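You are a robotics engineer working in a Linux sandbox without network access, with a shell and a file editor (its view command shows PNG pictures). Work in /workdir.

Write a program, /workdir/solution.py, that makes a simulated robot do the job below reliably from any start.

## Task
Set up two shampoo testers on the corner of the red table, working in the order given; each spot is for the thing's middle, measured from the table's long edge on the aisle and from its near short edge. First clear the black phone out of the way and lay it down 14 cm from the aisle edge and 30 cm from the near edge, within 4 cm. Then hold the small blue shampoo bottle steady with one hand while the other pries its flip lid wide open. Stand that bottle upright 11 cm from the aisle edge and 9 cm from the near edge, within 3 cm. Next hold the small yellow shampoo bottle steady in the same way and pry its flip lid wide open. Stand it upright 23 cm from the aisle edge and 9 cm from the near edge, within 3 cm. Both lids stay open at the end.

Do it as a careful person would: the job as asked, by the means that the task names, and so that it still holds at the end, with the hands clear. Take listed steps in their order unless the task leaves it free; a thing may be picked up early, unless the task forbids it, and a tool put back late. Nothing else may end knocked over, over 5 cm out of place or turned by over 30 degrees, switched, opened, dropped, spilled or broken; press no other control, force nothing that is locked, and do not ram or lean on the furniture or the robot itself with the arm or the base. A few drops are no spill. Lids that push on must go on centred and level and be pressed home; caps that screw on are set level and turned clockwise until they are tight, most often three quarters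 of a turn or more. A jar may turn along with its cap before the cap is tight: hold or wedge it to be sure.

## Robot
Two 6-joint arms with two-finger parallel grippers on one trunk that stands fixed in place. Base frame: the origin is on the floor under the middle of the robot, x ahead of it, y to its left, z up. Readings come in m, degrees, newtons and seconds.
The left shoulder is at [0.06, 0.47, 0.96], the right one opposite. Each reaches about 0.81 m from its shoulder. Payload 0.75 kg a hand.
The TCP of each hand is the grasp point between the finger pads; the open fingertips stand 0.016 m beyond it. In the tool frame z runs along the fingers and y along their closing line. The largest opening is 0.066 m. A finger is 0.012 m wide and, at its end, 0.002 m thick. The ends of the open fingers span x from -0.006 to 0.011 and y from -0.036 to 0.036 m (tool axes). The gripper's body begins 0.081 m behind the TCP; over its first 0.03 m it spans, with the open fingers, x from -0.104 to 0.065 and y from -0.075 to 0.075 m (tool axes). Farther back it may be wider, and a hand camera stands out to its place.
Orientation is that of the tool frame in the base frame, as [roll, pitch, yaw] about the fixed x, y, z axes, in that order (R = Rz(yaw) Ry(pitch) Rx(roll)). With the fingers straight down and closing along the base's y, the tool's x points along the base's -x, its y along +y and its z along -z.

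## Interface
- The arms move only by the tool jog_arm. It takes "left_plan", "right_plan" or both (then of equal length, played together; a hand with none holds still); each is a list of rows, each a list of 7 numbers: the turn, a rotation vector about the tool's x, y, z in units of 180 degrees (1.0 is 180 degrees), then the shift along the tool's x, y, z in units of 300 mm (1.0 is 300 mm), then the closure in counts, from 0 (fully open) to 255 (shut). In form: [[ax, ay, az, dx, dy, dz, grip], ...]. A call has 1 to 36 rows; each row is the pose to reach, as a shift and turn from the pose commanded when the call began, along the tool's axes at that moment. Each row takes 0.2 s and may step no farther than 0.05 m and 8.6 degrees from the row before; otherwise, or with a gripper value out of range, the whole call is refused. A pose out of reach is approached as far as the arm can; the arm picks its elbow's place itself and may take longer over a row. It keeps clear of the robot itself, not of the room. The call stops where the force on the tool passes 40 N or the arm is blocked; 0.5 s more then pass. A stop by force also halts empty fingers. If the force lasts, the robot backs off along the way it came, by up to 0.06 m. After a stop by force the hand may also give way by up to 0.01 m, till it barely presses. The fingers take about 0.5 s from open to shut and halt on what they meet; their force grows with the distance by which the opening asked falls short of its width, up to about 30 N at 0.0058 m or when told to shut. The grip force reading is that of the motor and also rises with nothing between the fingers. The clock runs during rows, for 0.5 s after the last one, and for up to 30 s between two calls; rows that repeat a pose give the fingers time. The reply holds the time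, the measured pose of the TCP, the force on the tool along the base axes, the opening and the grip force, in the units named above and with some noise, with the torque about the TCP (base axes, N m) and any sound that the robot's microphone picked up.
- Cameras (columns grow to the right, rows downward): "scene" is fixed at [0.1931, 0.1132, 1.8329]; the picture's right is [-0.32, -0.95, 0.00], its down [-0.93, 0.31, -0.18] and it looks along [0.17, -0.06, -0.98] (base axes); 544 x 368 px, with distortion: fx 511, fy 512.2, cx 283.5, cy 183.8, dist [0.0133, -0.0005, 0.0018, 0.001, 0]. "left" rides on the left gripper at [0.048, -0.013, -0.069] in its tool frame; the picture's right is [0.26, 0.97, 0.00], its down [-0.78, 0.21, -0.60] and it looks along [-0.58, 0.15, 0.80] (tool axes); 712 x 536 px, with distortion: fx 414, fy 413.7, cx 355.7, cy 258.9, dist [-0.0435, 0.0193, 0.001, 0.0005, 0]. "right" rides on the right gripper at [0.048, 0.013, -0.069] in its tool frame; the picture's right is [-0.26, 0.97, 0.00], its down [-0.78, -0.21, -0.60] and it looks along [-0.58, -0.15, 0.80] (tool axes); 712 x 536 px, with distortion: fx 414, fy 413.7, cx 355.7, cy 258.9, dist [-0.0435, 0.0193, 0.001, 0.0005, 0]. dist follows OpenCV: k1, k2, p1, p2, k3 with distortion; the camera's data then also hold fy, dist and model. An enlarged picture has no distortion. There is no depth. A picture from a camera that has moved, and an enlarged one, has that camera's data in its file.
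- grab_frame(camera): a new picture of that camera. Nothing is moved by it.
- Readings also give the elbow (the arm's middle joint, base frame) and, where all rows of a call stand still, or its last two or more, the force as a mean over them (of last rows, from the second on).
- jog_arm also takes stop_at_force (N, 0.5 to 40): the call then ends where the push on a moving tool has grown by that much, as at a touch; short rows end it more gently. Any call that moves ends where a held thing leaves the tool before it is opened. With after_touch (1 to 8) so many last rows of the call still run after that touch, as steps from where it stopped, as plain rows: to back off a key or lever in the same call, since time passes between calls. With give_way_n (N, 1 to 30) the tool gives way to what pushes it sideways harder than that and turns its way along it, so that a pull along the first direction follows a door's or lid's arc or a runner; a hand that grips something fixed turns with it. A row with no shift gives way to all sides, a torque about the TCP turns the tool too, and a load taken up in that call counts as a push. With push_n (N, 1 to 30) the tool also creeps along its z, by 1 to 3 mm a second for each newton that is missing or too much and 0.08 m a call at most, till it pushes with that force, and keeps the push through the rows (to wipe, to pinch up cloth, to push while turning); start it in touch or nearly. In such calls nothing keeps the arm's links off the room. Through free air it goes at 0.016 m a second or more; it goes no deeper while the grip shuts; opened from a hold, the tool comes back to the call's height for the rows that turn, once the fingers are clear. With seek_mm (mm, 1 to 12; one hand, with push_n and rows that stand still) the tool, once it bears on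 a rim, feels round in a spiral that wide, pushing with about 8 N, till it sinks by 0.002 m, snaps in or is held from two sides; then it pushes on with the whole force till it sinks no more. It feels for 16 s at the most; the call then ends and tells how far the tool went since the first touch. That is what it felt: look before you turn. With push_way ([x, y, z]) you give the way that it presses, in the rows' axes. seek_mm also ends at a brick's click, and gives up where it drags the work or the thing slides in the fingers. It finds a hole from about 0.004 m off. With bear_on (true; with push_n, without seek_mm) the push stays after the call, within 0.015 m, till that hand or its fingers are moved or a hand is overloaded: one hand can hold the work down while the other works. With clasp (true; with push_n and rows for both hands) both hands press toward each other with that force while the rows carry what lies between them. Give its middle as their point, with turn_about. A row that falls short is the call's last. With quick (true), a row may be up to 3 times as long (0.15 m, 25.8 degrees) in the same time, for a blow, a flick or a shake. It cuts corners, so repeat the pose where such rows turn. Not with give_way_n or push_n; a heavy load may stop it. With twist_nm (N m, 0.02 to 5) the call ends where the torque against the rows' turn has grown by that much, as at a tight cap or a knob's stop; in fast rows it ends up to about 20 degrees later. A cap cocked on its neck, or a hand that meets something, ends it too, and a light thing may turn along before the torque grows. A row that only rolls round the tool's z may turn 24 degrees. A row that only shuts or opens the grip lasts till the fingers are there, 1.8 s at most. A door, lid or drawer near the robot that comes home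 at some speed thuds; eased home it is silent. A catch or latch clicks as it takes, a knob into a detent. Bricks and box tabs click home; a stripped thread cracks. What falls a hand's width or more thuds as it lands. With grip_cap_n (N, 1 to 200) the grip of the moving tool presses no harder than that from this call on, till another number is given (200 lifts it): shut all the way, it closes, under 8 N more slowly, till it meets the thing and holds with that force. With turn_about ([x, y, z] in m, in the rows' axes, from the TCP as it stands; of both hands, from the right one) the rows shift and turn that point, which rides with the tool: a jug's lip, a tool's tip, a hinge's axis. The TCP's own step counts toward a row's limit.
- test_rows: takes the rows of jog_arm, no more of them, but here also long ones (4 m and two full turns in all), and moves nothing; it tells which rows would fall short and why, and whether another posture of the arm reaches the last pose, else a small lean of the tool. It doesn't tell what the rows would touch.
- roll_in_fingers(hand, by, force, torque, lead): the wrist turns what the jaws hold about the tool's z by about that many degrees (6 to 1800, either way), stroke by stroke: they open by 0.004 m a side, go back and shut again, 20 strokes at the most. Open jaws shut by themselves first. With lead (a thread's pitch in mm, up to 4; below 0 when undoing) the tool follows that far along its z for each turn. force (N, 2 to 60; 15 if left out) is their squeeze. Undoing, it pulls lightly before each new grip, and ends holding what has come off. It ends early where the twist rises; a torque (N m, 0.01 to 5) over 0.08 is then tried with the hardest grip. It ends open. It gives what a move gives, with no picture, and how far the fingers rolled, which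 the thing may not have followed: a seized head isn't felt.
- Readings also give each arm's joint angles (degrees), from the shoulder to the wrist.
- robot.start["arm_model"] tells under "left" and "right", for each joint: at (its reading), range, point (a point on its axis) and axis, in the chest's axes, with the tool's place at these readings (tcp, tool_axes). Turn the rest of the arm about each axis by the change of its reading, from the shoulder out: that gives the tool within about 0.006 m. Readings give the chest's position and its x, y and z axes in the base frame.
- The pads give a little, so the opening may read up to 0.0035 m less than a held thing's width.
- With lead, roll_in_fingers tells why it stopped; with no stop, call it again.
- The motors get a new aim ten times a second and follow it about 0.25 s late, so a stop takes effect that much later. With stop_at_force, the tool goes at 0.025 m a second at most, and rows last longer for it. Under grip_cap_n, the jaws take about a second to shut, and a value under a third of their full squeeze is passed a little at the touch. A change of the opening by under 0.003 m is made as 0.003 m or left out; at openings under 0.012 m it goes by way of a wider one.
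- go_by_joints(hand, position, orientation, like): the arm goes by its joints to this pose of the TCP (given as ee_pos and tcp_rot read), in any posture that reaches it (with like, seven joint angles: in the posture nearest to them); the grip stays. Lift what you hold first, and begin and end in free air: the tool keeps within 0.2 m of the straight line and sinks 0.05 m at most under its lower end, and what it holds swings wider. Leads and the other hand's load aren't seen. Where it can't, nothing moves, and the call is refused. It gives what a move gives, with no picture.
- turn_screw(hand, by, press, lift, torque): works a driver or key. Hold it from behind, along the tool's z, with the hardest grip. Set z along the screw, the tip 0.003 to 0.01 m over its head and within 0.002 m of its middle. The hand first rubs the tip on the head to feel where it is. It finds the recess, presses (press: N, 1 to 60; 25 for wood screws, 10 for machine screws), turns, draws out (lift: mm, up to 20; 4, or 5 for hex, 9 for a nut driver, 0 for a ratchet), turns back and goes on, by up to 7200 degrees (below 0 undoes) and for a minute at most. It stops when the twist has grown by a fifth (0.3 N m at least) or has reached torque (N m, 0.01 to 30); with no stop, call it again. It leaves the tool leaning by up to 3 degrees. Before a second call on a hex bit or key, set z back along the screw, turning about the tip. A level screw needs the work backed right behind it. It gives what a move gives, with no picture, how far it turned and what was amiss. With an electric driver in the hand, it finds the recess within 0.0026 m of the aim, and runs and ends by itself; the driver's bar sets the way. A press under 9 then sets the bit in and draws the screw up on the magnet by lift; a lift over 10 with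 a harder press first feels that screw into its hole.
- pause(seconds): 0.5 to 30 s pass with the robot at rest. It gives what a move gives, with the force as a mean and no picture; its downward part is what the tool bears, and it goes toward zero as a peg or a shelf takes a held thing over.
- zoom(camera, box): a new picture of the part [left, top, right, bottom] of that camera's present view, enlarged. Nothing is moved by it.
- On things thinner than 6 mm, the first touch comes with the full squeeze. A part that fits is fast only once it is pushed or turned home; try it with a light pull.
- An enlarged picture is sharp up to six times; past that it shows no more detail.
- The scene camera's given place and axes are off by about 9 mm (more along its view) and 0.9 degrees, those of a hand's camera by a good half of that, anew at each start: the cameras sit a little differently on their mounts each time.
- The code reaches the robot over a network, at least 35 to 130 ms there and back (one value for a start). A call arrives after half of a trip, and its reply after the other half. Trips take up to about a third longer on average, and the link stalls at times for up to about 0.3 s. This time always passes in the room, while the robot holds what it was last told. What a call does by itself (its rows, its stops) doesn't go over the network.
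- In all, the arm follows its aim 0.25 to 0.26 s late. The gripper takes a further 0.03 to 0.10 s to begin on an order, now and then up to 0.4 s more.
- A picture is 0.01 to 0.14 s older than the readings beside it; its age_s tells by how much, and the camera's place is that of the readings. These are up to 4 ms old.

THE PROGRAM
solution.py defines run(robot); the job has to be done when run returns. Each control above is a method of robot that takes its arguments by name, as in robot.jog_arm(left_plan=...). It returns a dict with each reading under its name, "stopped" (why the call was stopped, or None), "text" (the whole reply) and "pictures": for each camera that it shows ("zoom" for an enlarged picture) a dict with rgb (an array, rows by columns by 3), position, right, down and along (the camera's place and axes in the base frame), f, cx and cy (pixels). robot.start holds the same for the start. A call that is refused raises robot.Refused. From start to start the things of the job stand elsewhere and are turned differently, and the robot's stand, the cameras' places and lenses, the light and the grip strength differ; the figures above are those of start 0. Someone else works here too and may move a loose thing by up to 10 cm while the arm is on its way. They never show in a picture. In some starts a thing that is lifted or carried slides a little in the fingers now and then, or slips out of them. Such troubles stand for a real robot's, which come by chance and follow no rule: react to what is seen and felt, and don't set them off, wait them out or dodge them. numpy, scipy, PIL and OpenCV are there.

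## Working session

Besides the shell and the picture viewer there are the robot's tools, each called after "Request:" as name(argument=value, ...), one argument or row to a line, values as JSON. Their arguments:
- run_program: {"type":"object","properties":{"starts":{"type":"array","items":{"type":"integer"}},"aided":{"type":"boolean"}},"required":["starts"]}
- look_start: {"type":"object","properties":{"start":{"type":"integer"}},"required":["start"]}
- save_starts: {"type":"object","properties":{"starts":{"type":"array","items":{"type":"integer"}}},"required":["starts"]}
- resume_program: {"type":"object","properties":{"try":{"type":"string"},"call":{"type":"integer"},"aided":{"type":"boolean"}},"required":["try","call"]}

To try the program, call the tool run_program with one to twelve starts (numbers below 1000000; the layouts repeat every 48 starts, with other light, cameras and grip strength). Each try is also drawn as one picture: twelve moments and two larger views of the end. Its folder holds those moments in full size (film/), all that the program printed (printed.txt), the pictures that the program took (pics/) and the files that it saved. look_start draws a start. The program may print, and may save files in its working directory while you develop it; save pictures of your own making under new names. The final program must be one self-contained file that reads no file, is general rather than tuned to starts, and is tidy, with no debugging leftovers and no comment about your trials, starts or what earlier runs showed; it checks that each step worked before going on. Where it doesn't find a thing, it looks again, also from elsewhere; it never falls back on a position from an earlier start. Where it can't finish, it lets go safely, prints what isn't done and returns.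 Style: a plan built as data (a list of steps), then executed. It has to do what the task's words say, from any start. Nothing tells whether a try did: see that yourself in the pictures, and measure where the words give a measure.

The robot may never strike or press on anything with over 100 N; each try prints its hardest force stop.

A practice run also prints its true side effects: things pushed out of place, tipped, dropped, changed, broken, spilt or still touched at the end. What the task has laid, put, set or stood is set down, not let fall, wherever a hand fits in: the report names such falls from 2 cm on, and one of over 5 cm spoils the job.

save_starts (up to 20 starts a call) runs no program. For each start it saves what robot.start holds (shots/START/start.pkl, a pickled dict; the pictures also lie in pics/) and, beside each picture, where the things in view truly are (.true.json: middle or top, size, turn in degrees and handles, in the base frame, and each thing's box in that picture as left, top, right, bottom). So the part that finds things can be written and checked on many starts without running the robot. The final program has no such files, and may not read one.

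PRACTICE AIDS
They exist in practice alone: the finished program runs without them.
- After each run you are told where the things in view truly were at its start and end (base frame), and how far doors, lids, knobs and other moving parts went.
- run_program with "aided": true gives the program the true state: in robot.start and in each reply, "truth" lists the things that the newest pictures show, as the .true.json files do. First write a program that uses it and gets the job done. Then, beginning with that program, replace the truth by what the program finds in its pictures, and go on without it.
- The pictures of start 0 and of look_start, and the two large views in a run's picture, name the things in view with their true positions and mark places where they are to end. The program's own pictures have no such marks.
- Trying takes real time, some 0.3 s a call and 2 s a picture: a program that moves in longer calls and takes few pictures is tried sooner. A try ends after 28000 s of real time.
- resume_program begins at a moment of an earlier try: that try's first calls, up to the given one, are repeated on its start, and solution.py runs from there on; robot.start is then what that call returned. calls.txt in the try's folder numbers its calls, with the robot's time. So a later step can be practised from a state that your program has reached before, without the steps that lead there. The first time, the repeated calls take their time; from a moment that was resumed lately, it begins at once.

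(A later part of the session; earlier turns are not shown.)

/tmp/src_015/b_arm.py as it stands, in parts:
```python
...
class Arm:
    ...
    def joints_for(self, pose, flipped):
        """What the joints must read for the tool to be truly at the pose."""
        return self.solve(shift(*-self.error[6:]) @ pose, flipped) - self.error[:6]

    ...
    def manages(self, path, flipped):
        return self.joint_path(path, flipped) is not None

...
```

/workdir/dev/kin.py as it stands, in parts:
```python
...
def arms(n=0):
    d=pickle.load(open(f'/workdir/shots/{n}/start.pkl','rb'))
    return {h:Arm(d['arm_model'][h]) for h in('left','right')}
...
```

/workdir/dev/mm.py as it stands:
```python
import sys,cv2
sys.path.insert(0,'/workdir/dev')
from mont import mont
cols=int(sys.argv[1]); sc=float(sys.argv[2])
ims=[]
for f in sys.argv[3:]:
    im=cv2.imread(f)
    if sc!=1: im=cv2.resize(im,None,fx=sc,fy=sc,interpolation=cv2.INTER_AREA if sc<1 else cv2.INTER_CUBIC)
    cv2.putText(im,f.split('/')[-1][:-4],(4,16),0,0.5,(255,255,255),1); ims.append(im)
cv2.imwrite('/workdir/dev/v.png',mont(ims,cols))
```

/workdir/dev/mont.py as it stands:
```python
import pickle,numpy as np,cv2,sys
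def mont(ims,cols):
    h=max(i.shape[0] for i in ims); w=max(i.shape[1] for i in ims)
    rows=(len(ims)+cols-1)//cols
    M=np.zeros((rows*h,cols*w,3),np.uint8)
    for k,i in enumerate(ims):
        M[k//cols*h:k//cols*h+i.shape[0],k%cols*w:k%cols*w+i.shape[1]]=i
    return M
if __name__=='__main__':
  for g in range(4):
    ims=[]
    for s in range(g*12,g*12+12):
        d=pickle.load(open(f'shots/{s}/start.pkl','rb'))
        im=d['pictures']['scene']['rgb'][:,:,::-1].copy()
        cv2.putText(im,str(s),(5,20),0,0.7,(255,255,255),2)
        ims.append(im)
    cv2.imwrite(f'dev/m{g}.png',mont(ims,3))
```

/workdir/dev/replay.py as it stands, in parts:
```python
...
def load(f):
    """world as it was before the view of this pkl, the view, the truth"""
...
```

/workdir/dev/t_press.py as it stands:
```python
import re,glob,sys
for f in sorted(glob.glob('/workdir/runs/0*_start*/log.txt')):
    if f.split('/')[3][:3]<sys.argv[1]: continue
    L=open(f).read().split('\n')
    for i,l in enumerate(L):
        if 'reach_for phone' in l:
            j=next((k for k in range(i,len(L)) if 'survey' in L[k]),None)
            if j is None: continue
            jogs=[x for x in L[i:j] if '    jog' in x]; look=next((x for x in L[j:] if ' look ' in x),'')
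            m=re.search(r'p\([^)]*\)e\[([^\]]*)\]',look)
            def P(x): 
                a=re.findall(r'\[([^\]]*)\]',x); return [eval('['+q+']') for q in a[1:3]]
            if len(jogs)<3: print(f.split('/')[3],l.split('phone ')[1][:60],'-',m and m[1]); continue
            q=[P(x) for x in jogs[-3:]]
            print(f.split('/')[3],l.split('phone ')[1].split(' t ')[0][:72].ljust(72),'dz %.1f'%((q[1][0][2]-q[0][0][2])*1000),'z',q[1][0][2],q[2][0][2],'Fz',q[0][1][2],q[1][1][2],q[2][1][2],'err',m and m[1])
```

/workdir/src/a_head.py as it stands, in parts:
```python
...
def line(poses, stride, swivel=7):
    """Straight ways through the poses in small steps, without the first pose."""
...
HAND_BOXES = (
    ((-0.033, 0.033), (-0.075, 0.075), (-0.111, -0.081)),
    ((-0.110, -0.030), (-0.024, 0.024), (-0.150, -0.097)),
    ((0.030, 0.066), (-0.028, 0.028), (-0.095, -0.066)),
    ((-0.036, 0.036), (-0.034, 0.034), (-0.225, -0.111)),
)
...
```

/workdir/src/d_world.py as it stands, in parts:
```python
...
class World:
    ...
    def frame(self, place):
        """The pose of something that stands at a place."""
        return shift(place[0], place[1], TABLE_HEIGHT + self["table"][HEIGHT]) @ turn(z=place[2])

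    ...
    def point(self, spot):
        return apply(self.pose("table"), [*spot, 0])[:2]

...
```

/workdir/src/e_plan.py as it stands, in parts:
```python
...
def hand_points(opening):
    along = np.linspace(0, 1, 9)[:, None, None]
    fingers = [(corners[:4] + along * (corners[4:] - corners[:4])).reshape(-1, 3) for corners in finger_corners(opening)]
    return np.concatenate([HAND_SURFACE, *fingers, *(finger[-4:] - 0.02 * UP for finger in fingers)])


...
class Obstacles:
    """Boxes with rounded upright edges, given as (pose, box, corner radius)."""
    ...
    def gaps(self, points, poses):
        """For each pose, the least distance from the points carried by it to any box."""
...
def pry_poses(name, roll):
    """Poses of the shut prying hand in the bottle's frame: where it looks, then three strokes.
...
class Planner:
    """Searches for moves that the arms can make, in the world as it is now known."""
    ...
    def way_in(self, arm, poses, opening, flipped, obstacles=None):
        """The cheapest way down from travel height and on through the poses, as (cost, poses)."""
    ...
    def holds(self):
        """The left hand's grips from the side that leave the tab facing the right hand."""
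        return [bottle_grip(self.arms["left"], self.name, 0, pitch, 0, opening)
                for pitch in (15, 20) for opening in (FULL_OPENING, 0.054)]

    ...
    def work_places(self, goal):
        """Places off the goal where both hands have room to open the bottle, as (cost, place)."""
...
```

```bash
cd /workdir; sed -n 158,172p runs/018_start6/calls.txt | cut -c1-330; grep -n "jog" runs/018_start6/log.txt | tail -8; echo; grep -v "    jog" runs/018_start6/log.txt | cut -c1-220 | sed -n 22,45p; grep "jog" runs/018_start6/log.txt | head -12
```

```text
158 261.5 s jog_arm
159 264.2 s go_by_joints
160 266.2 s jog_arm
161 268.7 s jog_arm
162 270.5 s jog_arm
163 272.1 s jog_arm
164 273.7 s jog_arm
165 276.1 s jog_arm
166 278.3 s jog_arm
167 281.5 s go_by_joints
168 281.6 s zoom
169 281.8 s zoom
170 281.9 s zoom
171 282.4 s zoom
170:[158]     jog right 7 [0.3076, 0.1173, 1.0589] [0.1, -1.0, -0.1] 0.0658
174:[160]     jog left 6 [0.3659, 0.1974, 0.8886] [-3.6, -0.1, -0.3] 0.0337
175:[161]     jog left 10 [0.394, 0.1373, 0.8863] [1.8, -2.3, -10.1] 0.0337
177:[162]     jog left 6 [0.3964, 0.1361, 0.8789] [2.3, 0.1, 0.4] 0.0337
179:[163]     jog left 4 [0.3963, 0.1362, 0.8787] [2.2, -0.4, -2.3] 0.0437
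180:[164]     jog left 4 [0.3961, 0.1363, 0.8785] [4.6, -1.4, 1.3] 0.0657
181:[165]     jog left 9 [0.3517, 0.2117, 0.8992] [0.7, -0.3, -1.5] 0.0657
182:[166]     jog left 8 [0.3451, 0.2067, 1.0482] [1.9, -2.3, 1.3] 0.0657

[33]   look scene t0.84 p0.84 b- y-  p(161,125,145)e[0,-1,0] b(49,229,-90)e[-1,-0,-0] y(234,289,-137)e[-0,0,1] tab 0.50 0.50
[34]   look right t0.87 p0.82 b- y-  p(161,125,145)e[0,-1,1] b(49,229,-90)e[-1,-0,-0] y(234,289,-137)e[-0,0,1] tab 0.50 0.50
[39]   look scene t0.84 p0.85 b0.73 y0.73  p(161,125,145)e[0,-1,1] b(49,229,-90)e[-1,-0,-0] y(234,289,-137)e[-0,0,1] tab 0.50 0.50
[41] survey  t 59.9
[46]   look scene t0.84 p0.31 b0.70 y0.73  p(299,149,146)e[21,-4,-20] b(49,229,-90)e[-1,-0,-0] y(234,289,-137)e[-0,0,1] tab 0.50 0.50
[46] find phone t 68.8
[48]   look scene t0.84 b- y0.84 p0.86  p(279,152,166)e[1,-1,0] b(49,229,-90)e[-1,-0,-0] y(234,289,-138)e[0,-0,0] tab 0.50 0.50
[49]   look scene t0.78 b0.65 y- p-  p(279,152,166)e[1,-1,0] b(49,229,-90)e[-1,-0,-0] y(234,289,-138)e[0,-0,0] tab 0.50 0.50
[50]   look scene t- b- y0.82 p0.86  p(279,152,166)e[1,-1,0] b(49,229,-90)e[-1,-0,-0] y(234,289,-138)e[0,-0,0] tab 0.50 0.50
[50] open blue t 68.8
[50] carry blue left az-90 p15 o66 (5,23,-90)>(6,18,-75) c0.5 t 68.8
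[50] reach_for blue left az-90 p15 o66 (5,23,-90)>(6,18,-75) c0.5 t 68.8
[52]   look scene t0.85 b0.72 y0.74 p0.85  p(278,153,166)e[0,-0,0] b(49,229,-90)e[-1,-0,-0] y(234,289,-138)e[-0,0,0] tab 0.50 0.50
[55]   look scene t0.84 b0.72 y0.73 p0.85  p(278,153,166)e[0,-0,0] b(49,229,-90)e[-1,-0,-0] y(234,289,-138)e[-0,0,0] tab 0.50 0.50
[56]   look scene t0.81 b0.65 y- p-  p(278,153,166)e[0,-0,0] b(49,229,-90)e[-1,-0,-0] y(234,289,-138)e[-0,0,0] tab 0.50 0.50
[57]   look left t0.86 b0.73 y- p-  p(278,153,166)e[0,-0,0] b(49,229,-90)e[-1,-0,-0] y(234,289,-138)e[-0,0,0] tab 0.50 0.50
[60]   look scene t0.83 b0.73 y0.72 p0.85  p(278,153,166)e[0,-0,0] b(49,229,-90)e[-1,-0,-0] y(234,289,-138)e[-0,0,0] tab 0.50 0.50
[61] check_hold (0.0358, 32.7) t 89.0
[63] check_hold (0.0358, 32.9) t 93.2
[64] pry blue t 95.0
[66]   look scene t0.85 b0.71 y0.72 p0.85  p(278,153,166)e[0,-0,0] b(60,185,-75)e[-2,-1,-0] y(234,289,-138)e[-0,0,0] tab 0.50 0.50
[69]   look scene t0.84 b0.69 y0.73 p0.85  p(278,153,166)e[0,-0,0] b(60,185,-75)e[-2,-1,-0] y(234,289,-138)e[-0,0,0] tab 0.50 0.50
[70]   look scene t0.81 b0.63 y- p-  p(278,153,166)e[0,-0,0] b(61,185,-76)e[-1,-1,-1] y(234,289,-138)e[-0,0,0] tab 0.50 0.50
[71]   look right t- b0.69 y- p-  p(278,153,166)e[0,-0,0] b(62,185,-76)e[-0,-1,-1] y(234,289,-138)e[-0,0,0] tab 0.50 0.50
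[29]     jog right 9 [0.4246, -0.0259, 0.8119] [-6.2, -11.5, -1.9] 0.0659
[30]     jog right 4 [0.4265, -0.0242, 0.8165] [3.9, 5.2, -1.4] 0.0659
[31]     jog right 4 [0.4241, -0.0235, 0.8151] [4.1, 5.2, -3.1] 0.0659
[35]     jog right 4 [0.4243, -0.0241, 0.8155] [7.5, 12.4, -1.6] 0.0239
[36]     jog right 7 [0.4237, -0.0275, 0.7779] [-0.9, -1.8, -3.7] 0.0239
[37]     jog right 4 [0.4233, -0.0262, 0.7783] [-1.8, -2.0, -2.9] 0.0239
[38]     jog right 4 [0.4248, -0.0243, 0.781] [-1.1, -1.0, -2.7] 0.0239
[40]     jog right 6 [0.4289, -0.0198, 0.7773] [3.5, 4.3, 4.8] 0.0239
[41]     jog right 17 [0.5626, -0.0009, 0.7774] [0.2, 4.4, 5.0] 0.0237
[42]     jog right 6 [0.5626, -0.0002, 0.8221] [4.8, 5.6, 0.0] 0.0239
[43]     jog right 10 [0.5274, -0.0317, 1.0104] [0.8, 1.3, -0.3] 0.0239
[45]     jog right 4 [0.3037, -0.4383, 1.059] [-0.4, 1.6, 0.4] 0.0658
```

View /workdir/runs/018_start6/film.png

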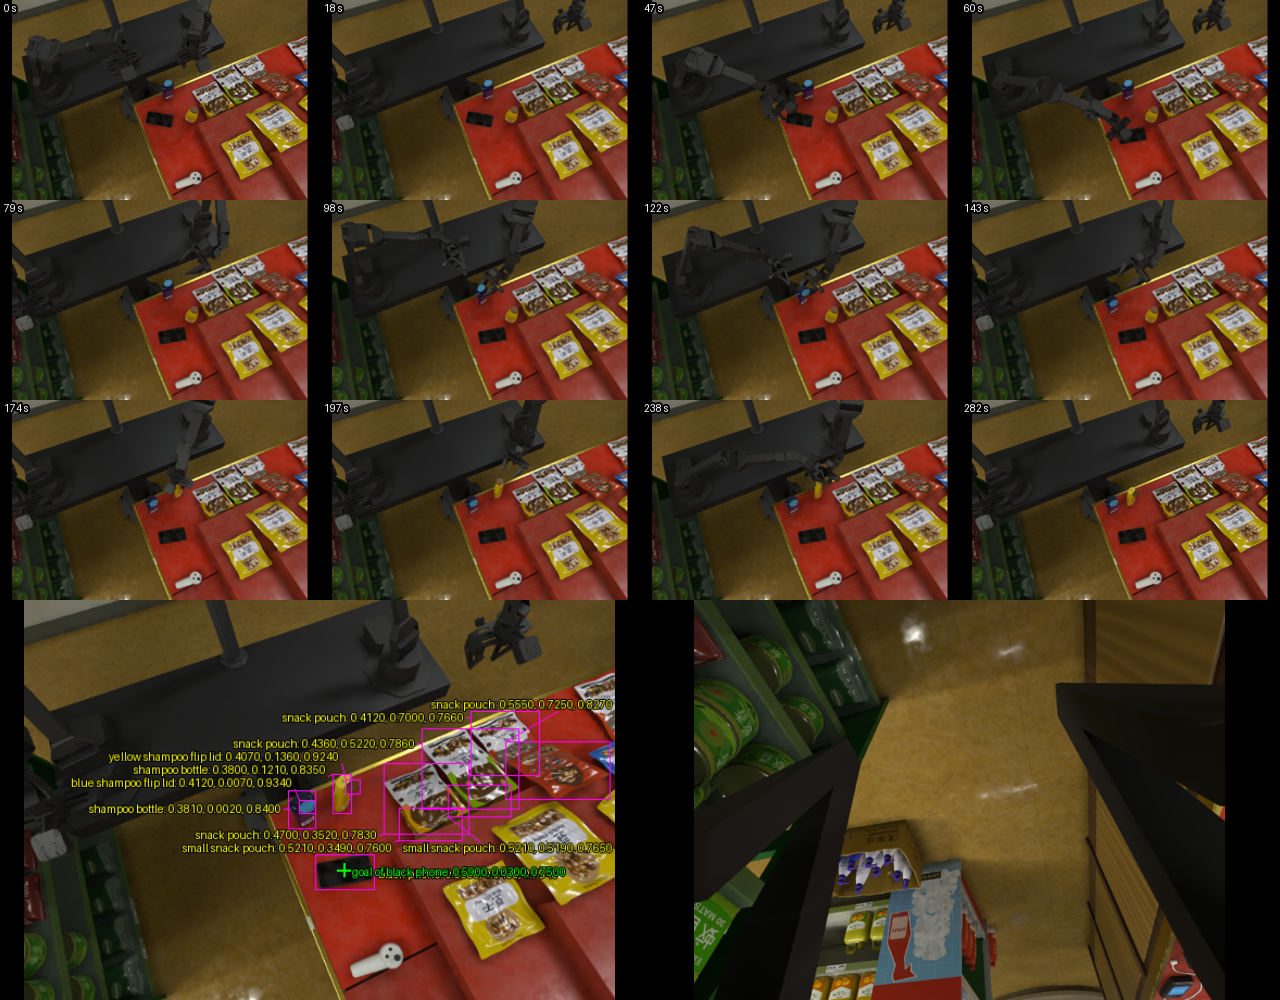

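```bash
cd /workdir; cat dev/replay.py; ls runs/018_start21/*.pkl | tail -50 | tr '\n' ' '; grep -n "look" runs/018_start21/log.txt | sed -n 38,50p | cut -c1-200
```

```text
import sys,pickle,glob,os; sys.path.insert(0,'/workdir/dev')
exec(''.join(open(f).read() for f in sorted(glob.glob('/workdir/src/[a-f]_*.py'))))
np.set_printoptions(precision=2,suppress=True,linewidth=170)
class R: pass
_jobs={}
def load(f):
    """world as it was before the view of this pkl, the view, the truth"""
    d=pickle.load(open(f,'rb')); s=int(os.path.dirname(f).split('start')[-1])
    if s not in _jobs:
        p=f'/workdir/shots/{s}/start.pkl'
        r=R(); r.start=pickle.load(open(p if os.path.exists(p) else os.path.dirname(f)+'/start.pkl','rb')); _jobs[s]=Job(r)
    J=_jobs[s]; W=J.world; W.link.readings.update(d['readings'])
    b=d['before']; W.values=b['values'].copy(); W.covariance=b['covariance'].copy(); W.known=list(b['known']); W.front_votes=dict(b['votes'])
    for k,a in J.arms.items(): a.closure=d['closure'][k]; a.error=W[f'{k} arm']
    return J,W,View(d['camera'],d['pic']),d['truth']
runs/018_start21/v015_left.pkl runs/018_start21/v017_left.pkl runs/018_start21/v020_right.pkl runs/018_start21/v022_right.pkl runs/018_start21/v024_right.pkl runs/018_start21/v026_scene.pkl runs/018_start21/v028_scene.pkl runs/018_start21/v030_scene.pkl runs/018_start21/v031_scene.pkl runs/018_start21/v032_right.pkl runs/018_start21/v037_scene.pkl runs/018_start21/v044_scene.pkl runs/018_start21/v045_scene.pkl runs/018_start21/v046_scene.pkl runs/018_start21/v047_scene.pkl runs/018_start21/v049_scene.pkl runs/018_start21/v051_scene.pkl runs/018_start21/v052_scene.pkl runs/018_start21/v053_left.pkl runs/018_start21/v056_scene.pkl runs/018_start21/v062_scene.pkl runs/018_start21/v065_scene.pkl runs/018_start21/v066_scene.pkl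 runs/018_start21/v067_right.pkl runs/018_start21/v086_scene.pkl runs/018_start21/v087_scene.pkl runs/018_start21/v088_scene.pkl runs/018_start21/v089_scene.pkl runs/018_start21/v091_scene.pkl runs/018_start21/v094_scene.pkl runs/018_start21/v095_scene.pkl runs/018_start21/v096_left.pkl runs/018_start21/v099_scene.pkl runs/018_start21/v109_scene.pkl runs/018_start21/v110_scene.pkl runs/018_start21/v111_scene.pkl runs/018_start21/v112_scene.pkl runs/018_start21/v114_scene.pkl runs/018_start21/v116_scene.pkl runs/018_start21/v117_scene.pkl runs/018_start21/v118_left.pkl runs/018_start21/v122_scene.pkl runs/018_start21/v128_scene.pkl runs/018_start21/v131_scene.pkl runs/018_start21/v132_scene.pkl runs/018_start21/v133_right.pkl runs/018_start21/v151_scene.pkl runs/018_start21/v152_scene.pkl runs/018_start21/v153_scene.pkl runs/018_start21/v154_scene.pkl 99:[96]   look left t- p- b- y0.43  p(288,152,144)e[1,-2,0] b(90,109,-80,L150)e[-1,0,-1,l150] y(261,281,7)e[1,-0,1] tab 0.50 0.50
102:[99]   look scene t0.85 p0.86 b0.77 y0.80  p(288,152,144)e[1,-2,1] b(90,109,-80,L150)e[-1,0,-0,l150] y(261,281,7)e[1,-0,1] tab 0.50 0.50
117:[109]   look scene t0.85 p0.86 b0.74 y0.63  p(288,152,144)e[1,-2,1] b(90,109,-80,L150)e[-1,0,-0,l150] y(61,289,-59)e[-0,1,2] tab 0.50 0.50
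118:[110]   look scene t- p0.86 b- y-  p(289,153,144)e[2,-1,0] b(90,109,-80,L150)e[-1,0,-0,l150] y(61,289,-59)e[-0,1,2] tab 0.50 0.50
120:[111]   look scene t0.75 p- b0.70 y-  p(289,153,144)e[2,-1,0] b(91,109,-80,L150)e[-0,0,-1,l150] y(61,289,-59)e[-0,1,2] tab 0.50 0.50
121:[112]   look scene t0.58 p- b- y0.56  p(289,153,144)e[2,-1,0] b(91,109,-80,L150)e[-0,0,-1,l150] y(62,288,-60)e[1,-0,0] tab 0.50 0.50
125:[114]   look scene t0.84 p0.86 b0.74 y0.67  p(288,152,144)e[1,-2,1] b(90,109,-80,L150)e[-1,0,-1,l150] y(61,288,-60)e[0,0,0] tab 0.50 0.50
127:[116]   look scene t0.84 p0.86 b0.73 y0.64  p(288,152,144)e[1,-2,1] b(90,109,-80,L150)e[-1,0,-0,l150] y(61,288,-60)e[0,0,0] tab 0.50 0.50
128:[117]   look scene t0.62 p- b- y0.56  p(288,152,144)e[1,-2,1] b(90,109,-80,L150)e[-1,0,-0,l150] y(62,288,-61)e[1,-0,-0] tab 0.50 0.50
129:[118]   look left t0.86 p0.80 b0.63 y0.44  p(288,152,144)e[1,-2,1] b(91,110,-80,L150)e[-0,1,-1,l150] y(62,288,-61)e[1,-0,-0] tab 0.50 0.50
133:[122]   look scene t0.86 p0.86 b0.74 y0.71  p(288,152,144)e[1,-2,1] b(90,109,-80,L150)e[-1,0,-1,l150] y(62,288,-61)e[1,-0,-0] tab 0.50 0.50
141:[128]   look scene t0.84 p0.86 b0.77 y0.75  p(288,152,144)e[1,-2,1] b(90,109,-80,L150)e[-1,0,-1,l150] y(59,290,-60)e[0,1,-0] tab 0.50 0.50
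144:[131]   look scene t0.84 p0.86 b0.77 y0.76  p(288,152,144)e[1,-2,1] b(90,109,-80,L150)e[-1,0,-0,l150] y(59,290,-60)e[0,1,-0] tab 0.50 0.50
```

```bash
cd /workdir; cat dev/scan.py; cat dev/test_plan.py; cat dev/t_rand.py
```

```text
import sys,re,glob
for f in sorted(glob.glob(f'/workdir/runs/{sys.argv[1]}_start*/log.txt'),key=lambda f:int(f.split('start')[-1].split('/')[0])):
    L=open(f).read().split('\n'); out=[]; last=None
    for l in L:
        n=l.split(']')[0][1:]
        if ' look ' in l:
            bad=[]
            for m in re.finditer(r'(\w)\(([^)]*)\)e\[([^\]]*)\]',l):
                e=m[3].split(','); t=[int(float(x[1:])) for x in e[3:] if x[0]=='t']
                if max(abs(float(e[0])),abs(float(e[1])))>4 or abs(float(e[2]))>5 or (t and t[0]>2): bad.append(m[1]+'['+m[3]+']')
            key=[b[0] for b in bad]
            if bad and key!=last: out.append(n+':'+''.join(bad))
            last=key
        elif 'TROUBLE' in l and not re.search('TROUBLE in (reach_for|confirm|carry|check_table|pry) ',l): out.append(n+':!'+l.split('TROUBLE in ')[1][:48])
        elif 'REPLY' in l: out.append(n+':'+l.split('REPLY')[1][:150])
        elif 'check_hold' in l:
            w=float(l.split('(')[1].split(',')[0])
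            if not .0325<w<.0375: out.append(n+f':w{w}')
        elif 'CORRECTED' in l or 'make_room' in l or 'Traceback' in l: out.append(l[:90])
    print(f.split('start')[-1].split('/')[0],' | '.join(out))
import sys,pickle,time,json,glob; sys.path.insert(0,'/workdir/dev')
from shape import start_truth
exec(''.join(open(f).read() for f in sorted(glob.glob('/workdir/src/[a-f]_*.py'))))
np.set_printoptions(precision=2,suppress=True,linewidth=170)
class R: pass
def desc(W,name,m):
    T=W.frame(m.route[0])@m.grip.hold; z=T[:3,2]; c=W['table'][:2]
    return f"{name[0]}:{m.grip.arm.side[0]}{'F' if m.flipped else ''} p{np.degrees(np.arcsin(-z[2])):.0f} o{m.grip.opening*1000:.0f} n{len(m.route)-2} ->{(m.route[-1][0]-c[0])*100:.0f},{(m.route[-1][1]-c[1])*100:.0f},{wrap(m.route[-1][2]):.0f} c{m.cost:.1f}"
class Dry(Job):
    log=''
    def survey(s): s.held=None
    def reach_for(s,name,m): s.log+=' | '+desc(s.world,name,m)
    def lead(s,name,grip,route,h): s.world.expect(name,RESTING,route[-1])
    def carry(s,name,m): s.log+=' | '+desc(s.world,name,m); s.held=name,m.grip; s.world.expect(name,RESTING,wrap(m.route[-1])); m.grip.arm.flipped=lambda: m.flipped
    def pry(s,name):
        p=Planner(s.world,name).best_pry(s.world.pose(name),s.world.pose(name)@s.held[1].hold); s.log+=f" PRY {p.roll}{'F' if p.flipped else ''} {p.cost:.1f}" if p else ' NOPRY'; s.world.values[s.world.index[name][LID]]=150
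def dry(s,T=None):
    r=R(); r.start=pickle.load(open(f'/workdir/shots/{s}/start.pkl','rb')); J=Dry(r); W=J.world; T=T or start_truth(s); t=time.time()
    for n in('table',*THINGS): W.expect(n,RESTING,T[n]); W.known.append(n)
    for k in range(14):
        step=next((x for x in PLAN if not J.done(x)),None)
        if step is None: break
        try: getattr(J,step.action)(step.thing,step.spot)
        except Trouble as e: J.log+=f' !!! {e}'; break
    return f"{s} {time.time()-t:.0f}s{J.log}"+(' UNFINISHED' if step else '')
if __name__=='__main__':
    for s in eval(sys.argv[1]): print(dry(s),flush=True)
from test_plan import *
from scipy.spatial import cKDTree
def foot(n,p):
    q=np.r_[PARTS[n][0][1],box_surface(((-.037,.037),(-.065,.065),(0,.001)),.01)] if n=='phone' else oval(.035,.02,0,2.6)
    return apply(shift(*p[:2])@turn(z=p[2]),q)[:,:2]
for seed in eval(sys.argv[1]):
    rng=np.random.default_rng(seed); s=seed%48; T=start_truth(s); n=THINGS[rng.integers(3)]; c=T['table'][:2]
    for k in range(200):
        p=T[n]+np.r_[rng.uniform(.04,.1)*heading(rng.uniform(0,360))[:2],rng.uniform(-20,20)]; F=foot(n,p)-c
        if F.min()<.012 or F[:,1].max()>.375 or F[:,0].max()>.45 or ((F[:,0]>.285)&(F[:,1]>.315)).any(): continue
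        if min(cKDTree(foot(m,T[m])-c).query(F)[0].min() for m in THINGS if m!=n)>.015: break
    T[n]=p; print(seed,n,((p[:2]-c)*100).round(),dry(s,T),flush=True)
```

```bash
cd /workdir; cat > dev/t_pry21.py <<'EOF'
from replay import *
J,W,v,T=load('/workdir/runs/018_start21/v109_scene.pkl')
P=Planner(W,'yellow')
hold=P.holds()[0]
arm=W.arms['right']
c=W['table'][:2]
for dx,dy,dyaw in [(0,0,0),(.002,0,0),(-.002,0,0),(0,.002,0),(0,-.002,0),(0,0,2),(0,0,-2)]:
    f=W.frame((*W.point((.06+dx,.29+dy)),-60+dyaw))
    obstacles = Obstacles(P.boxes + [(f@hold.hold, box, 0) for box in HAND_BOXES])
    out=[]
    for roll,fl in itertools.product((-90,90),(False,True)):
        look, ready, lift, push, leave = pry_poses('yellow', roll)
        strokes = [f @ s for s in (look, ready, lift[-1], *push[1:], *leave)]
        j=np.array([arm.joints_for(p,fl) for p in strokes])
        out.append((roll,fl,arm.manages(strokes,fl),round(1000*obstacles.gaps(hand_points(.02),line(strokes,.02)).min(),1),round(P.way_in(arm,strokes,.02,fl,obstacles)[0],2), round((j-arm.limits[:,0]).min(),1), round((arm.limits[:,1]-j).min(),1), round(abs(j[:,4]).min(),1), round(j[:,2].min()-arm.crook,1)))
    print(dx,dy,dyaw); [print('   ',o) for o in out if o[2] or 1]
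print([(round(c_,2),np.round((np.array(p[:2])-c)*100,1),p[2]) for c_,p in P.work_places((.09,.23))])
EOF
cd dev; OMP_NUM_THREADS=1 python3 t_pry21.py
```

```text
0 0 0
    (-90, False, False, np.float64(21.3), inf, np.float64(13.7), np.float64(-1.2), np.float64(48.3), np.float64(4.5))
    (-90, True, False, np.float64(21.3), inf, np.float64(-0.5), np.float64(-2.8), np.float64(45.1), np.float64(4.5))
    (90, False, False, np.float64(6.1), inf, np.float64(1.2), np.float64(-4.5), np.float64(47.6), np.float64(15.8))
    (90, True, True, np.float64(6.1), np.float64(1.72), np.float64(25.1), np.float64(4.4), np.float64(44.4), np.float64(15.8))
0.002 0 0
    (-90, False, False, np.float64(21.9), inf, np.float64(10.3), np.float64(-2.9), np.float64(48.1), np.float64(1.1))
    (-90, True, False, np.float64(21.9), inf, np.float64(-0.7), np.float64(-2.9), np.float64(44.9), np.float64(1.1))
    (90, False, False, np.float64(6.1), inf, np.float64(1.1), np.float64(-4.3), np.float64(47.4), np.float64(15.1))
    (90, True, True, np.float64(6.1), np.float64(1.72), np.float64(24.4), np.float64(4.1), np.float64(44.3), np.float64(15.1))
-0.002 0 0
    (-90, False, False, np.float64(20.7), inf, np.float64(15.6), np.float64(-0.3), np.float64(48.5), np.float64(6.3))
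    (-90, True, False, np.float64(20.7), inf, np.float64(-0.4), np.float64(-3.0), np.float64(45.3), np.float64(6.3))
    (90, False, False, np.float64(6.1), inf, np.float64(1.4), np.float64(-4.7), np.float64(47.8), np.float64(16.5))
    (90, True, True, np.float64(6.1), np.float64(1.72), np.float64(25.8), np.float64(4.8), np.float64(44.6), np.float64(16.5))
0 0.002 0
    (-90, False, False, np.float64(21.3), inf, np.float64(8.6), np.float64(-3.8), np.float64(48.4), np.float64(-0.6))
    (-90, True, False, np.float64(21.3), inf, np.float64(-1.2), np.float64(-3.8), np.float64(45.2), np.float64(-0.6))
    (90, False, False, np.float64(6.1), inf, np.float64(0.6), np.float64(-3.9), np.float64(47.7), np.float64(13.1))
    (90, True, False, np.float64(6.1), inf, np.float64(22.3), np.float64(3.1), np.float64(44.5), np.float64(13.1))
0 -0.002 0
    (-90, False, False, np.float64(21.3), inf, np.float64(19.1), np.float64(1.4), np.float64(48.2), np.float64(9.8))
    (-90, True, False, np.float64(21.3), inf, np.float64(0.1), np.float64(-3.4), np.float64(45.0), np.float64(9.8))
    (90, False, False, np.float64(6.1), inf, np.float64(1.8), np.float64(-5.1), np.float64(47.5), np.float64(18.2))
    (90, True, True, np.float64(6.1), np.float64(1.72), np.float64(27.5), np.float64(5.6), np.float64(44.3), np.float64(18.2))
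0 0 2
    (-90, False, False, np.float64(22.1), inf, np.float64(22.6), np.float64(3.2), np.float64(45.8), np.float64(13.3))
    (-90, True, False, np.float64(22.1), inf, np.float64(0.7), np.float64(-3.5), np.float64(42.6), np.float64(13.3))
    (90, False, False, np.float64(6.1), inf, np.float64(2.4), np.float64(-5.1), np.float64(45.1), np.float64(20.1))
    (90, True, True, np.float64(6.1), np.float64(1.72), np.float64(29.4), np.float64(6.6), np.float64(41.9), np.float64(20.1))
0 0 -2
    (-90, False, False, np.float64(20.7), inf, np.float64(8.6), np.float64(-3.8), np.float64(50.9), np.float64(-0.6))
    (-90, True, False, np.float64(20.7), inf, np.float64(-1.8), np.float64(-3.8), np.float64(47.7), np.float64(-0.6))
    (90, False, False, np.float64(6.1), inf, np.float64(0.1), np.float64(-3.8), np.float64(50.1), np.float64(9.7))
    (90, True, False, np.float64(6.1), inf, np.float64(18.9), np.float64(1.3), np.float64(46.9), np.float64(9.7))
[(np.float64(1.73), array([ 5.9, 15. ]), np.float64(-45.0)), (np.float64(2.71), array([ 5.8, 29. ]), np.float64(-60.0)), (np.float64(2.83), array([ 5.9, 15. ]), np.float64(-60.0))]
```

```bash
cd /workdir; grep -h "While" runs/01[5-8]_start*/printed.txt | sed 's/.*: //' | sort | uniq -c | sort -rn; grep -l refused runs/*/printed.txt; du -sh runs; df -h /workdir | tail -1
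```

```text
      6 the force on the tool passed its limit at 40 N (the readings are from after the stop); the commanded pose is now the measured one.
      6 cannot find the yellow bottle.
      1 the right hand has no room at the yellow bottle.
      1 the phone is not as it was.
      1 out of reach.
      1 it found no way there; nothing moved.
runs/018_start6/printed.txt
4.2G	runs
/dev/vda        252G  6.1G   76G   8% /
```

```bash
cd /workdir; python3 dev/scan.py 018; python3 dev/t_press.py 018; grep -h "lid " runs/01[68]_start*/log.txt | awk '{print $3,$4,int($5/10)*10}' | sort | uniq -c | sort -rn | head -20
```

```text
6 46:p[21,-4,-20] | 167:!survey go_by_joints was refused: it found no way | 167:!stand go_by_joints was refused: it found no way 
14 
20 11:y[-1,3,-179] | 137:y[-1,1,-6]
21 103:!open the right hand has no room at the yellow bo
22 148:w0.0312
27 
28 
29 
30 
31 
33 31:p[-95,25,-2] | 33:!slide the phone is not as it was
34 9:b[3,-1,-179]
018_start14 left az20 p58 o24 (23,23,87)>(22,17,87) c5.2                             dz -3.9 z 0.7803 0.7802 Fz -0.4 6.3 4.6 err 0,-0,0
018_start14 right az40 p52 o24 (24,17,87)>(30,14,87) c1.3                            dz -1.8 z 0.781 0.7802 Fz -1.8 1.5 2.8 err -0,0,0
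018_start20 right az40 p52 o24 (9,13,143)>(30,14,143) c1.3                           dz -2.8 z 0.7767 0.7723 Fz -2.2 3.2 2.4 err 3,2,0
018_start21 right az40 p58 o24 (10,14,133)>(30,14,133) c1.9                          dz -0.1 z 0.7772 0.7743 Fz -1.5 9.5 4.5 err 1,-2,0
018_start22 right az60 p66 o24 (11,15,70)>(30,14,70) c1.1                            dz -2.6 z 0.7782 0.7776 Fz -2.2 9.4 5.7 err -0,-0,1
018_start27 right az20 p66 o24 (16,8,82)>(30,14,82) c0.9                             dz -4.0 z 0.7766 0.7761 Fz -1.2 7.5 5.9 err 1,-0,1
018_start28 right az60 p52 o24 (18,18,89)>(30,14,89) c1.1                            dz -3.9 z 0.7799 0.7807 Fz -1.5 4.3 3.6 err -1,1,1
018_start29 right az20 p78 o24 (20,13,154)>(30,14,154) c0.5                          dz -4.2 z 0.7766 0.7771 Fz -1.6 9.3 6.1 err -1,-1,-1
018_start30 right az20 p66 o24 (13,8,77)>(30,14,77) c1.0                             dz -3.1 z 0.7762 0.7768 Fz -1.0 9.2 1.6 err -0,-1,-0
018_start31 right az20 p66 o24 (13,9,109)>(30,14,109) c1.0                           dz -3.3 z 0.7784 0.7788 Fz -1.5 8.4 5.1 err -0,0,1
018_start33 right az20 p66 o24 (19,15,110)>(30,14,110) c0.8 t 27.5 - -95,24,-2
018_start34 right az20 p66 o24 (18,12,91)>(30,14,91) c0.8                            dz -3.4 z 0.7771 0.7775 Fz -2.1 6.7 4.7 err -0,-1,0
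018_start6 right az20 p58 o24 (16,13,146)>(30,14,146) c1.7                          dz -3.7 z 0.7773 0.7774 Fz -2.7 4.8 5.0 err 21,-4,-20
     89 blue 150.0 150
     44 yellow 150.0 150
      3 yellow 45.0 0
      2 yellow 150.0 140
      1 yellow 90.0 150
      1 blue 135.0 150
```

```bash
cd /workdir; grep "lid yellow 45\|lid blue 135\|lid yellow 90" runs/01[68]_start*/log.txt; ls runs/01[68]_start*/lid*.jpg
```

```text
runs/018_start20/log.txt:[11]   lid yellow 45.0 -0.0
runs/018_start20/log.txt:[46]   lid yellow 45.0 -0.0
runs/018_start20/log.txt:[91]   lid yellow 45.0 -0.0
runs/018_start22/log.txt:[75]   lid blue 135.0 150.0
runs/018_start6/log.txt:[149]   lid yellow 90.0 150.0
runs/018_start20/lid011_scene.jpg
runs/018_start20/lid046_scene.jpg
runs/018_start20/lid091_scene.jpg
runs/018_start22/lid075_scene.jpg
runs/018_start6/lid149_scene.jpg
```

```bash
cd /workdir; grep -v "    jog" runs/018_start20/log.txt | cut -c1-200 | sed -n '5,16p;40,48p;75,125p'; python3 dev/mm.py 3 0.75 runs/018_start20/lid011_scene.jpg runs/018_start20/v011_scene.jpg runs/018_start20/v091_scene.jpg runs/018_start22/lid075_scene.jpg runs/018_start6/lid149_scene.jpg runs/018_start6/v151_scene.jpg
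```

```text
[5] find phone t 3.9
[7]   look scene t0.81 p0.84  p(95,127,143)e[0,-0,0] tab 0.00 0.00
[7] find blue t 3.9
[9]   look scene t0.84 p0.82 b0.67  p(95,127,143)e[-0,-0,0] b(171,291,-89)e[1,4,1] tab 0.22 0.00
[9] find yellow t 3.9
[11]   lid yellow 45.0 -0.0
[11]   look scene t- p- b0.52 y0.65  p(95,127,143)e[-0,-0,0] b(171,291,-89)e[1,4,2] y(259,288,-59,L45)e[-1,3,-179] tab 0.37 0.00
[13]   look left t0.82 p0.62 b0.66 y-  p(95,127,143)e[0,-0,0] b(171,291,-89)e[1,4,2] y(259,288,-60,L45)e[-1,3,-179] tab 0.50 0.00
[15]   look left t0.74 p0.77 b0.68 y0.56  p(95,127,143)e[0,-0,0] b(171,290,-89)e[1,3,1] y(260,288,-60,L45)e[-0,3,-180] tab 0.50 0.00
[17]   look left t0.85 p0.78 b0.73 y0.36  p(95,127,143)e[0,-0,0] b(170,290,-89)e[0,3,1] y(259,288,-60,L45)e[-1,3,-180] tab 0.50 0.00
[20]   look right t0.84 p0.84 b0.68 y0.59  p(95,127,143)e[0,-0,0] b(171,290,-89)e[1,3,1] y(259,288,-60,L45)e[-1,3,-180] tab 0.50 0.00
[22]   look right t0.85 p0.78 b0.70 y0.62  p(95,127,143)e[-0,-0,0] b(171,290,-89)e[1,3,1] y(260,287,-60,L45)e[-0,2,180] tab 0.50 0.00
[58] check_hold (0.0363, 33.2) t 85.9
[60] check_hold (0.0363, 33.1) t 91.1
[61] pry blue t 92.9
[63]   look scene t0.83 p0.86 b0.78 y0.77  p(297,150,145)e[2,2,0] b(142,183,-75)e[0,1,1,t1] y(259,287,-59,L45)e[-1,2,-179] tab 0.50 0.00
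[66]   look scene t0.83 p0.86 b0.76 y0.77  p(297,150,145)e[2,2,0] b(142,182,-75)e[0,0,1,t1] y(259,287,-59,L45)e[-1,2,-179] tab 0.50 0.00
[67]   look scene t0.82 p0.87 b0.69 y-  p(297,150,144)e[2,2,0] b(143,182,-75)e[1,-0,1,t1] y(259,287,-59,L45)e[-1,2,-179] tab 0.50 0.00
[68]   look right t- p- b0.68 y-  p(297,150,144)e[2,2,0] b(143,182,-75)e[1,0,1,t1] y(259,287,-59,L45)e[-1,2,-179] tab 0.50 0.00
[75] check_hold (0.0363, 32.8) t 122.1
[76]   lid blue 150.0 150.0
[115]   look scene t0.82 p- b0.21 y0.73  p(297,149,144)e[2,1,0] b(93,108,-70,L150)e[1,-1,1,l150] y(100,291,119)e[-1,2,-1] tab 0.50 0.24
[115] open yellow t 185.2
[115] carry yellow left az119 p70 o66 (10,29,119)>(10,29,-60) c0.9 t 185.2
[115] reach_for yellow left az119 p70 o66 (10,29,119)>(10,29,-60) c0.9 t 185.2
[117]   look scene t0.83 p0.86 b0.78 y0.71  p(297,150,144)e[2,2,0] b(93,108,-71,L150)e[1,-1,0,l150] y(100,290,119)e[-1,1,-1] tab 0.50 0.47
[120]   look scene t0.83 p0.86 b0.77 y0.69  p(297,150,145)e[2,2,0] b(93,108,-71,L150)e[1,-1,0,l150] y(100,290,119)e[-1,1,-1] tab 0.50 0.50
[121]   look scene t0.86 p- b- y0.76  p(297,150,145)e[2,2,0] b(93,108,-71,L150)e[1,-1,0,l150] y(100,291,119)e[-1,2,-1] tab 0.50 0.50
[122]   look left t0.83 p- b- y0.55  p(297,150,145)e[2,2,0] b(93,108,-71,L150)e[1,-1,0,l150] y(100,291,120)e[-1,2,-0] tab 0.50 0.50
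[125]   look scene t0.81 p0.86 b0.78 y-  p(297,150,145)e[2,2,0] b(93,108,-71,L150)e[1,-1,0,l150] y(100,291,120)e[-1,2,-0] tab 0.50 0.50
[126] check_hold (0.0357, 33.4) t 204.1
[129] check_hold (0.0353, 32.0) t 215.2
[130] survey  t 217.2
[137]   look scene t0.83 p0.86 b0.77 y0.70  p(297,150,145)e[2,2,0] b(93,108,-71,L150)e[1,-1,0,l150] y(100,286,-60)e[-1,1,-6] tab 0.50 0.50
[138]   look scene t0.80 p0.86 b- y-  p(297,150,144)e[2,2,0] b(93,108,-71,L150)e[1,-1,0,l150] y(100,286,-60)e[-1,1,-6] tab 0.50 0.50
[139]   lid blue 150.0 150.0
[139]   look scene t0.80 p- b0.65 y0.83  p(297,150,144)e[2,2,0] b(93,108,-70,L150)e[1,-1,1,l150] y(101,286,-59)e[-0,1,-5] tab 0.50 0.50
[140]   look scene t0.83 p- b0.20 y0.82  p(297,149,144)e[2,1,0] b(93,108,-70,L150)e[1,-1,1,l150] y(100,286,-55)e[-1,1,-1] tab 0.50 0.50
[140] open yellow t 228.0
[140] carry yellow leftF az-55 p15 o66 (10,29,-55)>(10,29,-60) c0.4 t 228.0
[140] reach_for yellow leftF az-55 p15 o66 (10,29,-55)>(10,29,-60) c0.4 t 228.0
[142]   look scene t0.82 p0.86 b0.77 y0.69  p(297,149,144)e[2,1,0] b(93,108,-70,L150)e[1,-1,1,l150] y(100,286,-55)e[-1,1,-1] tab 0.50 0.50
[145]   look scene t0.83 p0.86 b0.77 y0.70  p(297,149,144)e[2,1,0] b(93,108,-70,L150)e[1,-1,1,l150] y(100,286,-55)e[-1,1,-1] tab 0.50 0.50
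[146]   look scene t0.79 p- b- y0.82  p(297,149,144)e[2,1,0] b(93,108,-70,L150)e[1,-1,1,l150] y(100,286,-55)e[-1,1,-1] tab 0.50 0.50
[147]   look left t- p- b0.72 y0.42  p(297,149,144)e[2,1,0] b(93,108,-70,L150)e[1,-1,1,l150] y(100,286,-55)e[-1,1,-1] tab 0.50 0.50
[150]   look scene t0.82 p0.86 b0.77 y0.69  p(297,149,144)e[2,1,0] b(93,108,-70,L150)e[1,-1,1,l150] y(100,286,-55)e[-1,1,-1] tab 0.50 0.50
[151] check_hold (0.0338, 32.7) t 248.1
[153] check_hold (0.0338, 33.1) t 251.5
[154] pry yellow t 253.3
[156]   look scene t0.81 p0.86 b0.77 y0.67  p(297,149,144)e[2,1,0] b(93,108,-70,L150)e[1,-1,1,l150] y(100,288,-60)e[-0,1,-1] tab 0.50 0.50
[158]   look scene t0.82 p0.86 b0.76 y0.67  p(297,150,144)e[2,2,0] b(93,108,-70,L150)e[1,-1,1,l150] y(100,288,-60)e[-0,1,-1] tab 0.50 0.50
[159]   look scene t0.76 p- b0.17 y0.82  p(297,149,144)e[2,1,0] b(93,108,-70,L150)e[1,-1,1,l150] y(100,288,-60)e[-0,1,-1] tab 0.50 0.50
[160]   look right t- p- b- y0.73  p(297,149,144)e[2,1,0] b(93,108,-70,L150)e[1,-1,1,l150] y(100,288,-60)e[-0,1,-1] tab 0.50 0.50
[166] check_hold (0.0338, 32.8) t 279.6
[167]   lid yellow 150.0 150.0
[169] stand yellow t 284.8
[169] carry yellow leftF az-60 p15 o66 (10,29,-60)>(9,23,-60) c0.4 t 284.8
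[169] check_hold (0.0338, 32.8) t 284.8
[171] check_hold (0.0338, 33.1) t 289.3
[172] survey  t 291.5
[178]   look scene t0.83 p0.86 b0.77 y0.73  p(297,149,144)e[2,1,0] b(93,108,-70,L150)e[1,-1,1,l150] y(88,226,-59,L150)e[-1,0,1,l150] tab 0.50 0.50
[179]   look scene t0.80 p0.86 b- y-  p(297,150,144)e[2,2,0] b(93,108,-70,L150)e[1,-1,1,l150] y(88,226,-59,L150)e[-1,0,1,l150] tab 0.50 0.50
[180]   lid blue 150.0 150.0
[180]   look scene t0.80 p- b0.65 y0.80  p(297,149,144)e[2,1,0] b(93,108,-70,L150)e[1,-1,1,l150] y(89,227,-59,L150)e[-0,1,1,l150] tab 0.50 0.50
[181]   lid yellow 150.0 150.0
[181]   look scene t0.82 p- b0.49 y0.80  p(297,149,144)e[2,1,0] b(93,108,-70,L150)e[1,-1,1,l150] y(89,227,-60,L150)e[-0,1,0,l150] tab 0.50 0.50
```

View /workdir/dev/v.png

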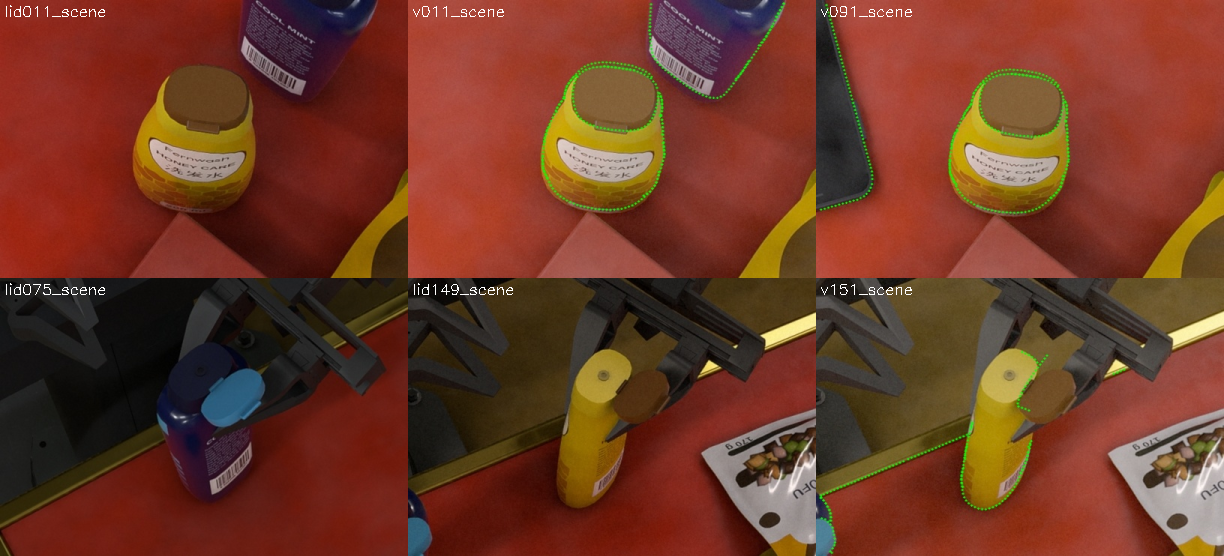

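```bash
cd /workdir; cp -r src dev/src_018; cat dev/ed.py; python3 - <<'EOF'
import sys; sys.path.insert(0,'dev')
from ed import *
import inspect
print(inspect.signature(sub))
EOF
```

```text
def sub(f,a,b):
    f='/workdir/'+f; s=open(f).read(); assert s.count(a)==1,(f,a,s.count(a)); open(f,'w').write(s.replace(a,b))
def between(f,a,b,new):
    """replaces from a (included) up to b (excluded; None = end)"""
    f='/workdir/'+f; s=open(f).read(); assert s.count(a)==1,(f,a,s.count(a)); i=s.index(a); j=len(s) if b is None else s.index(b,i); open(f,'w').write(s[:i]+new+s[j:])
(f, a, b)
```

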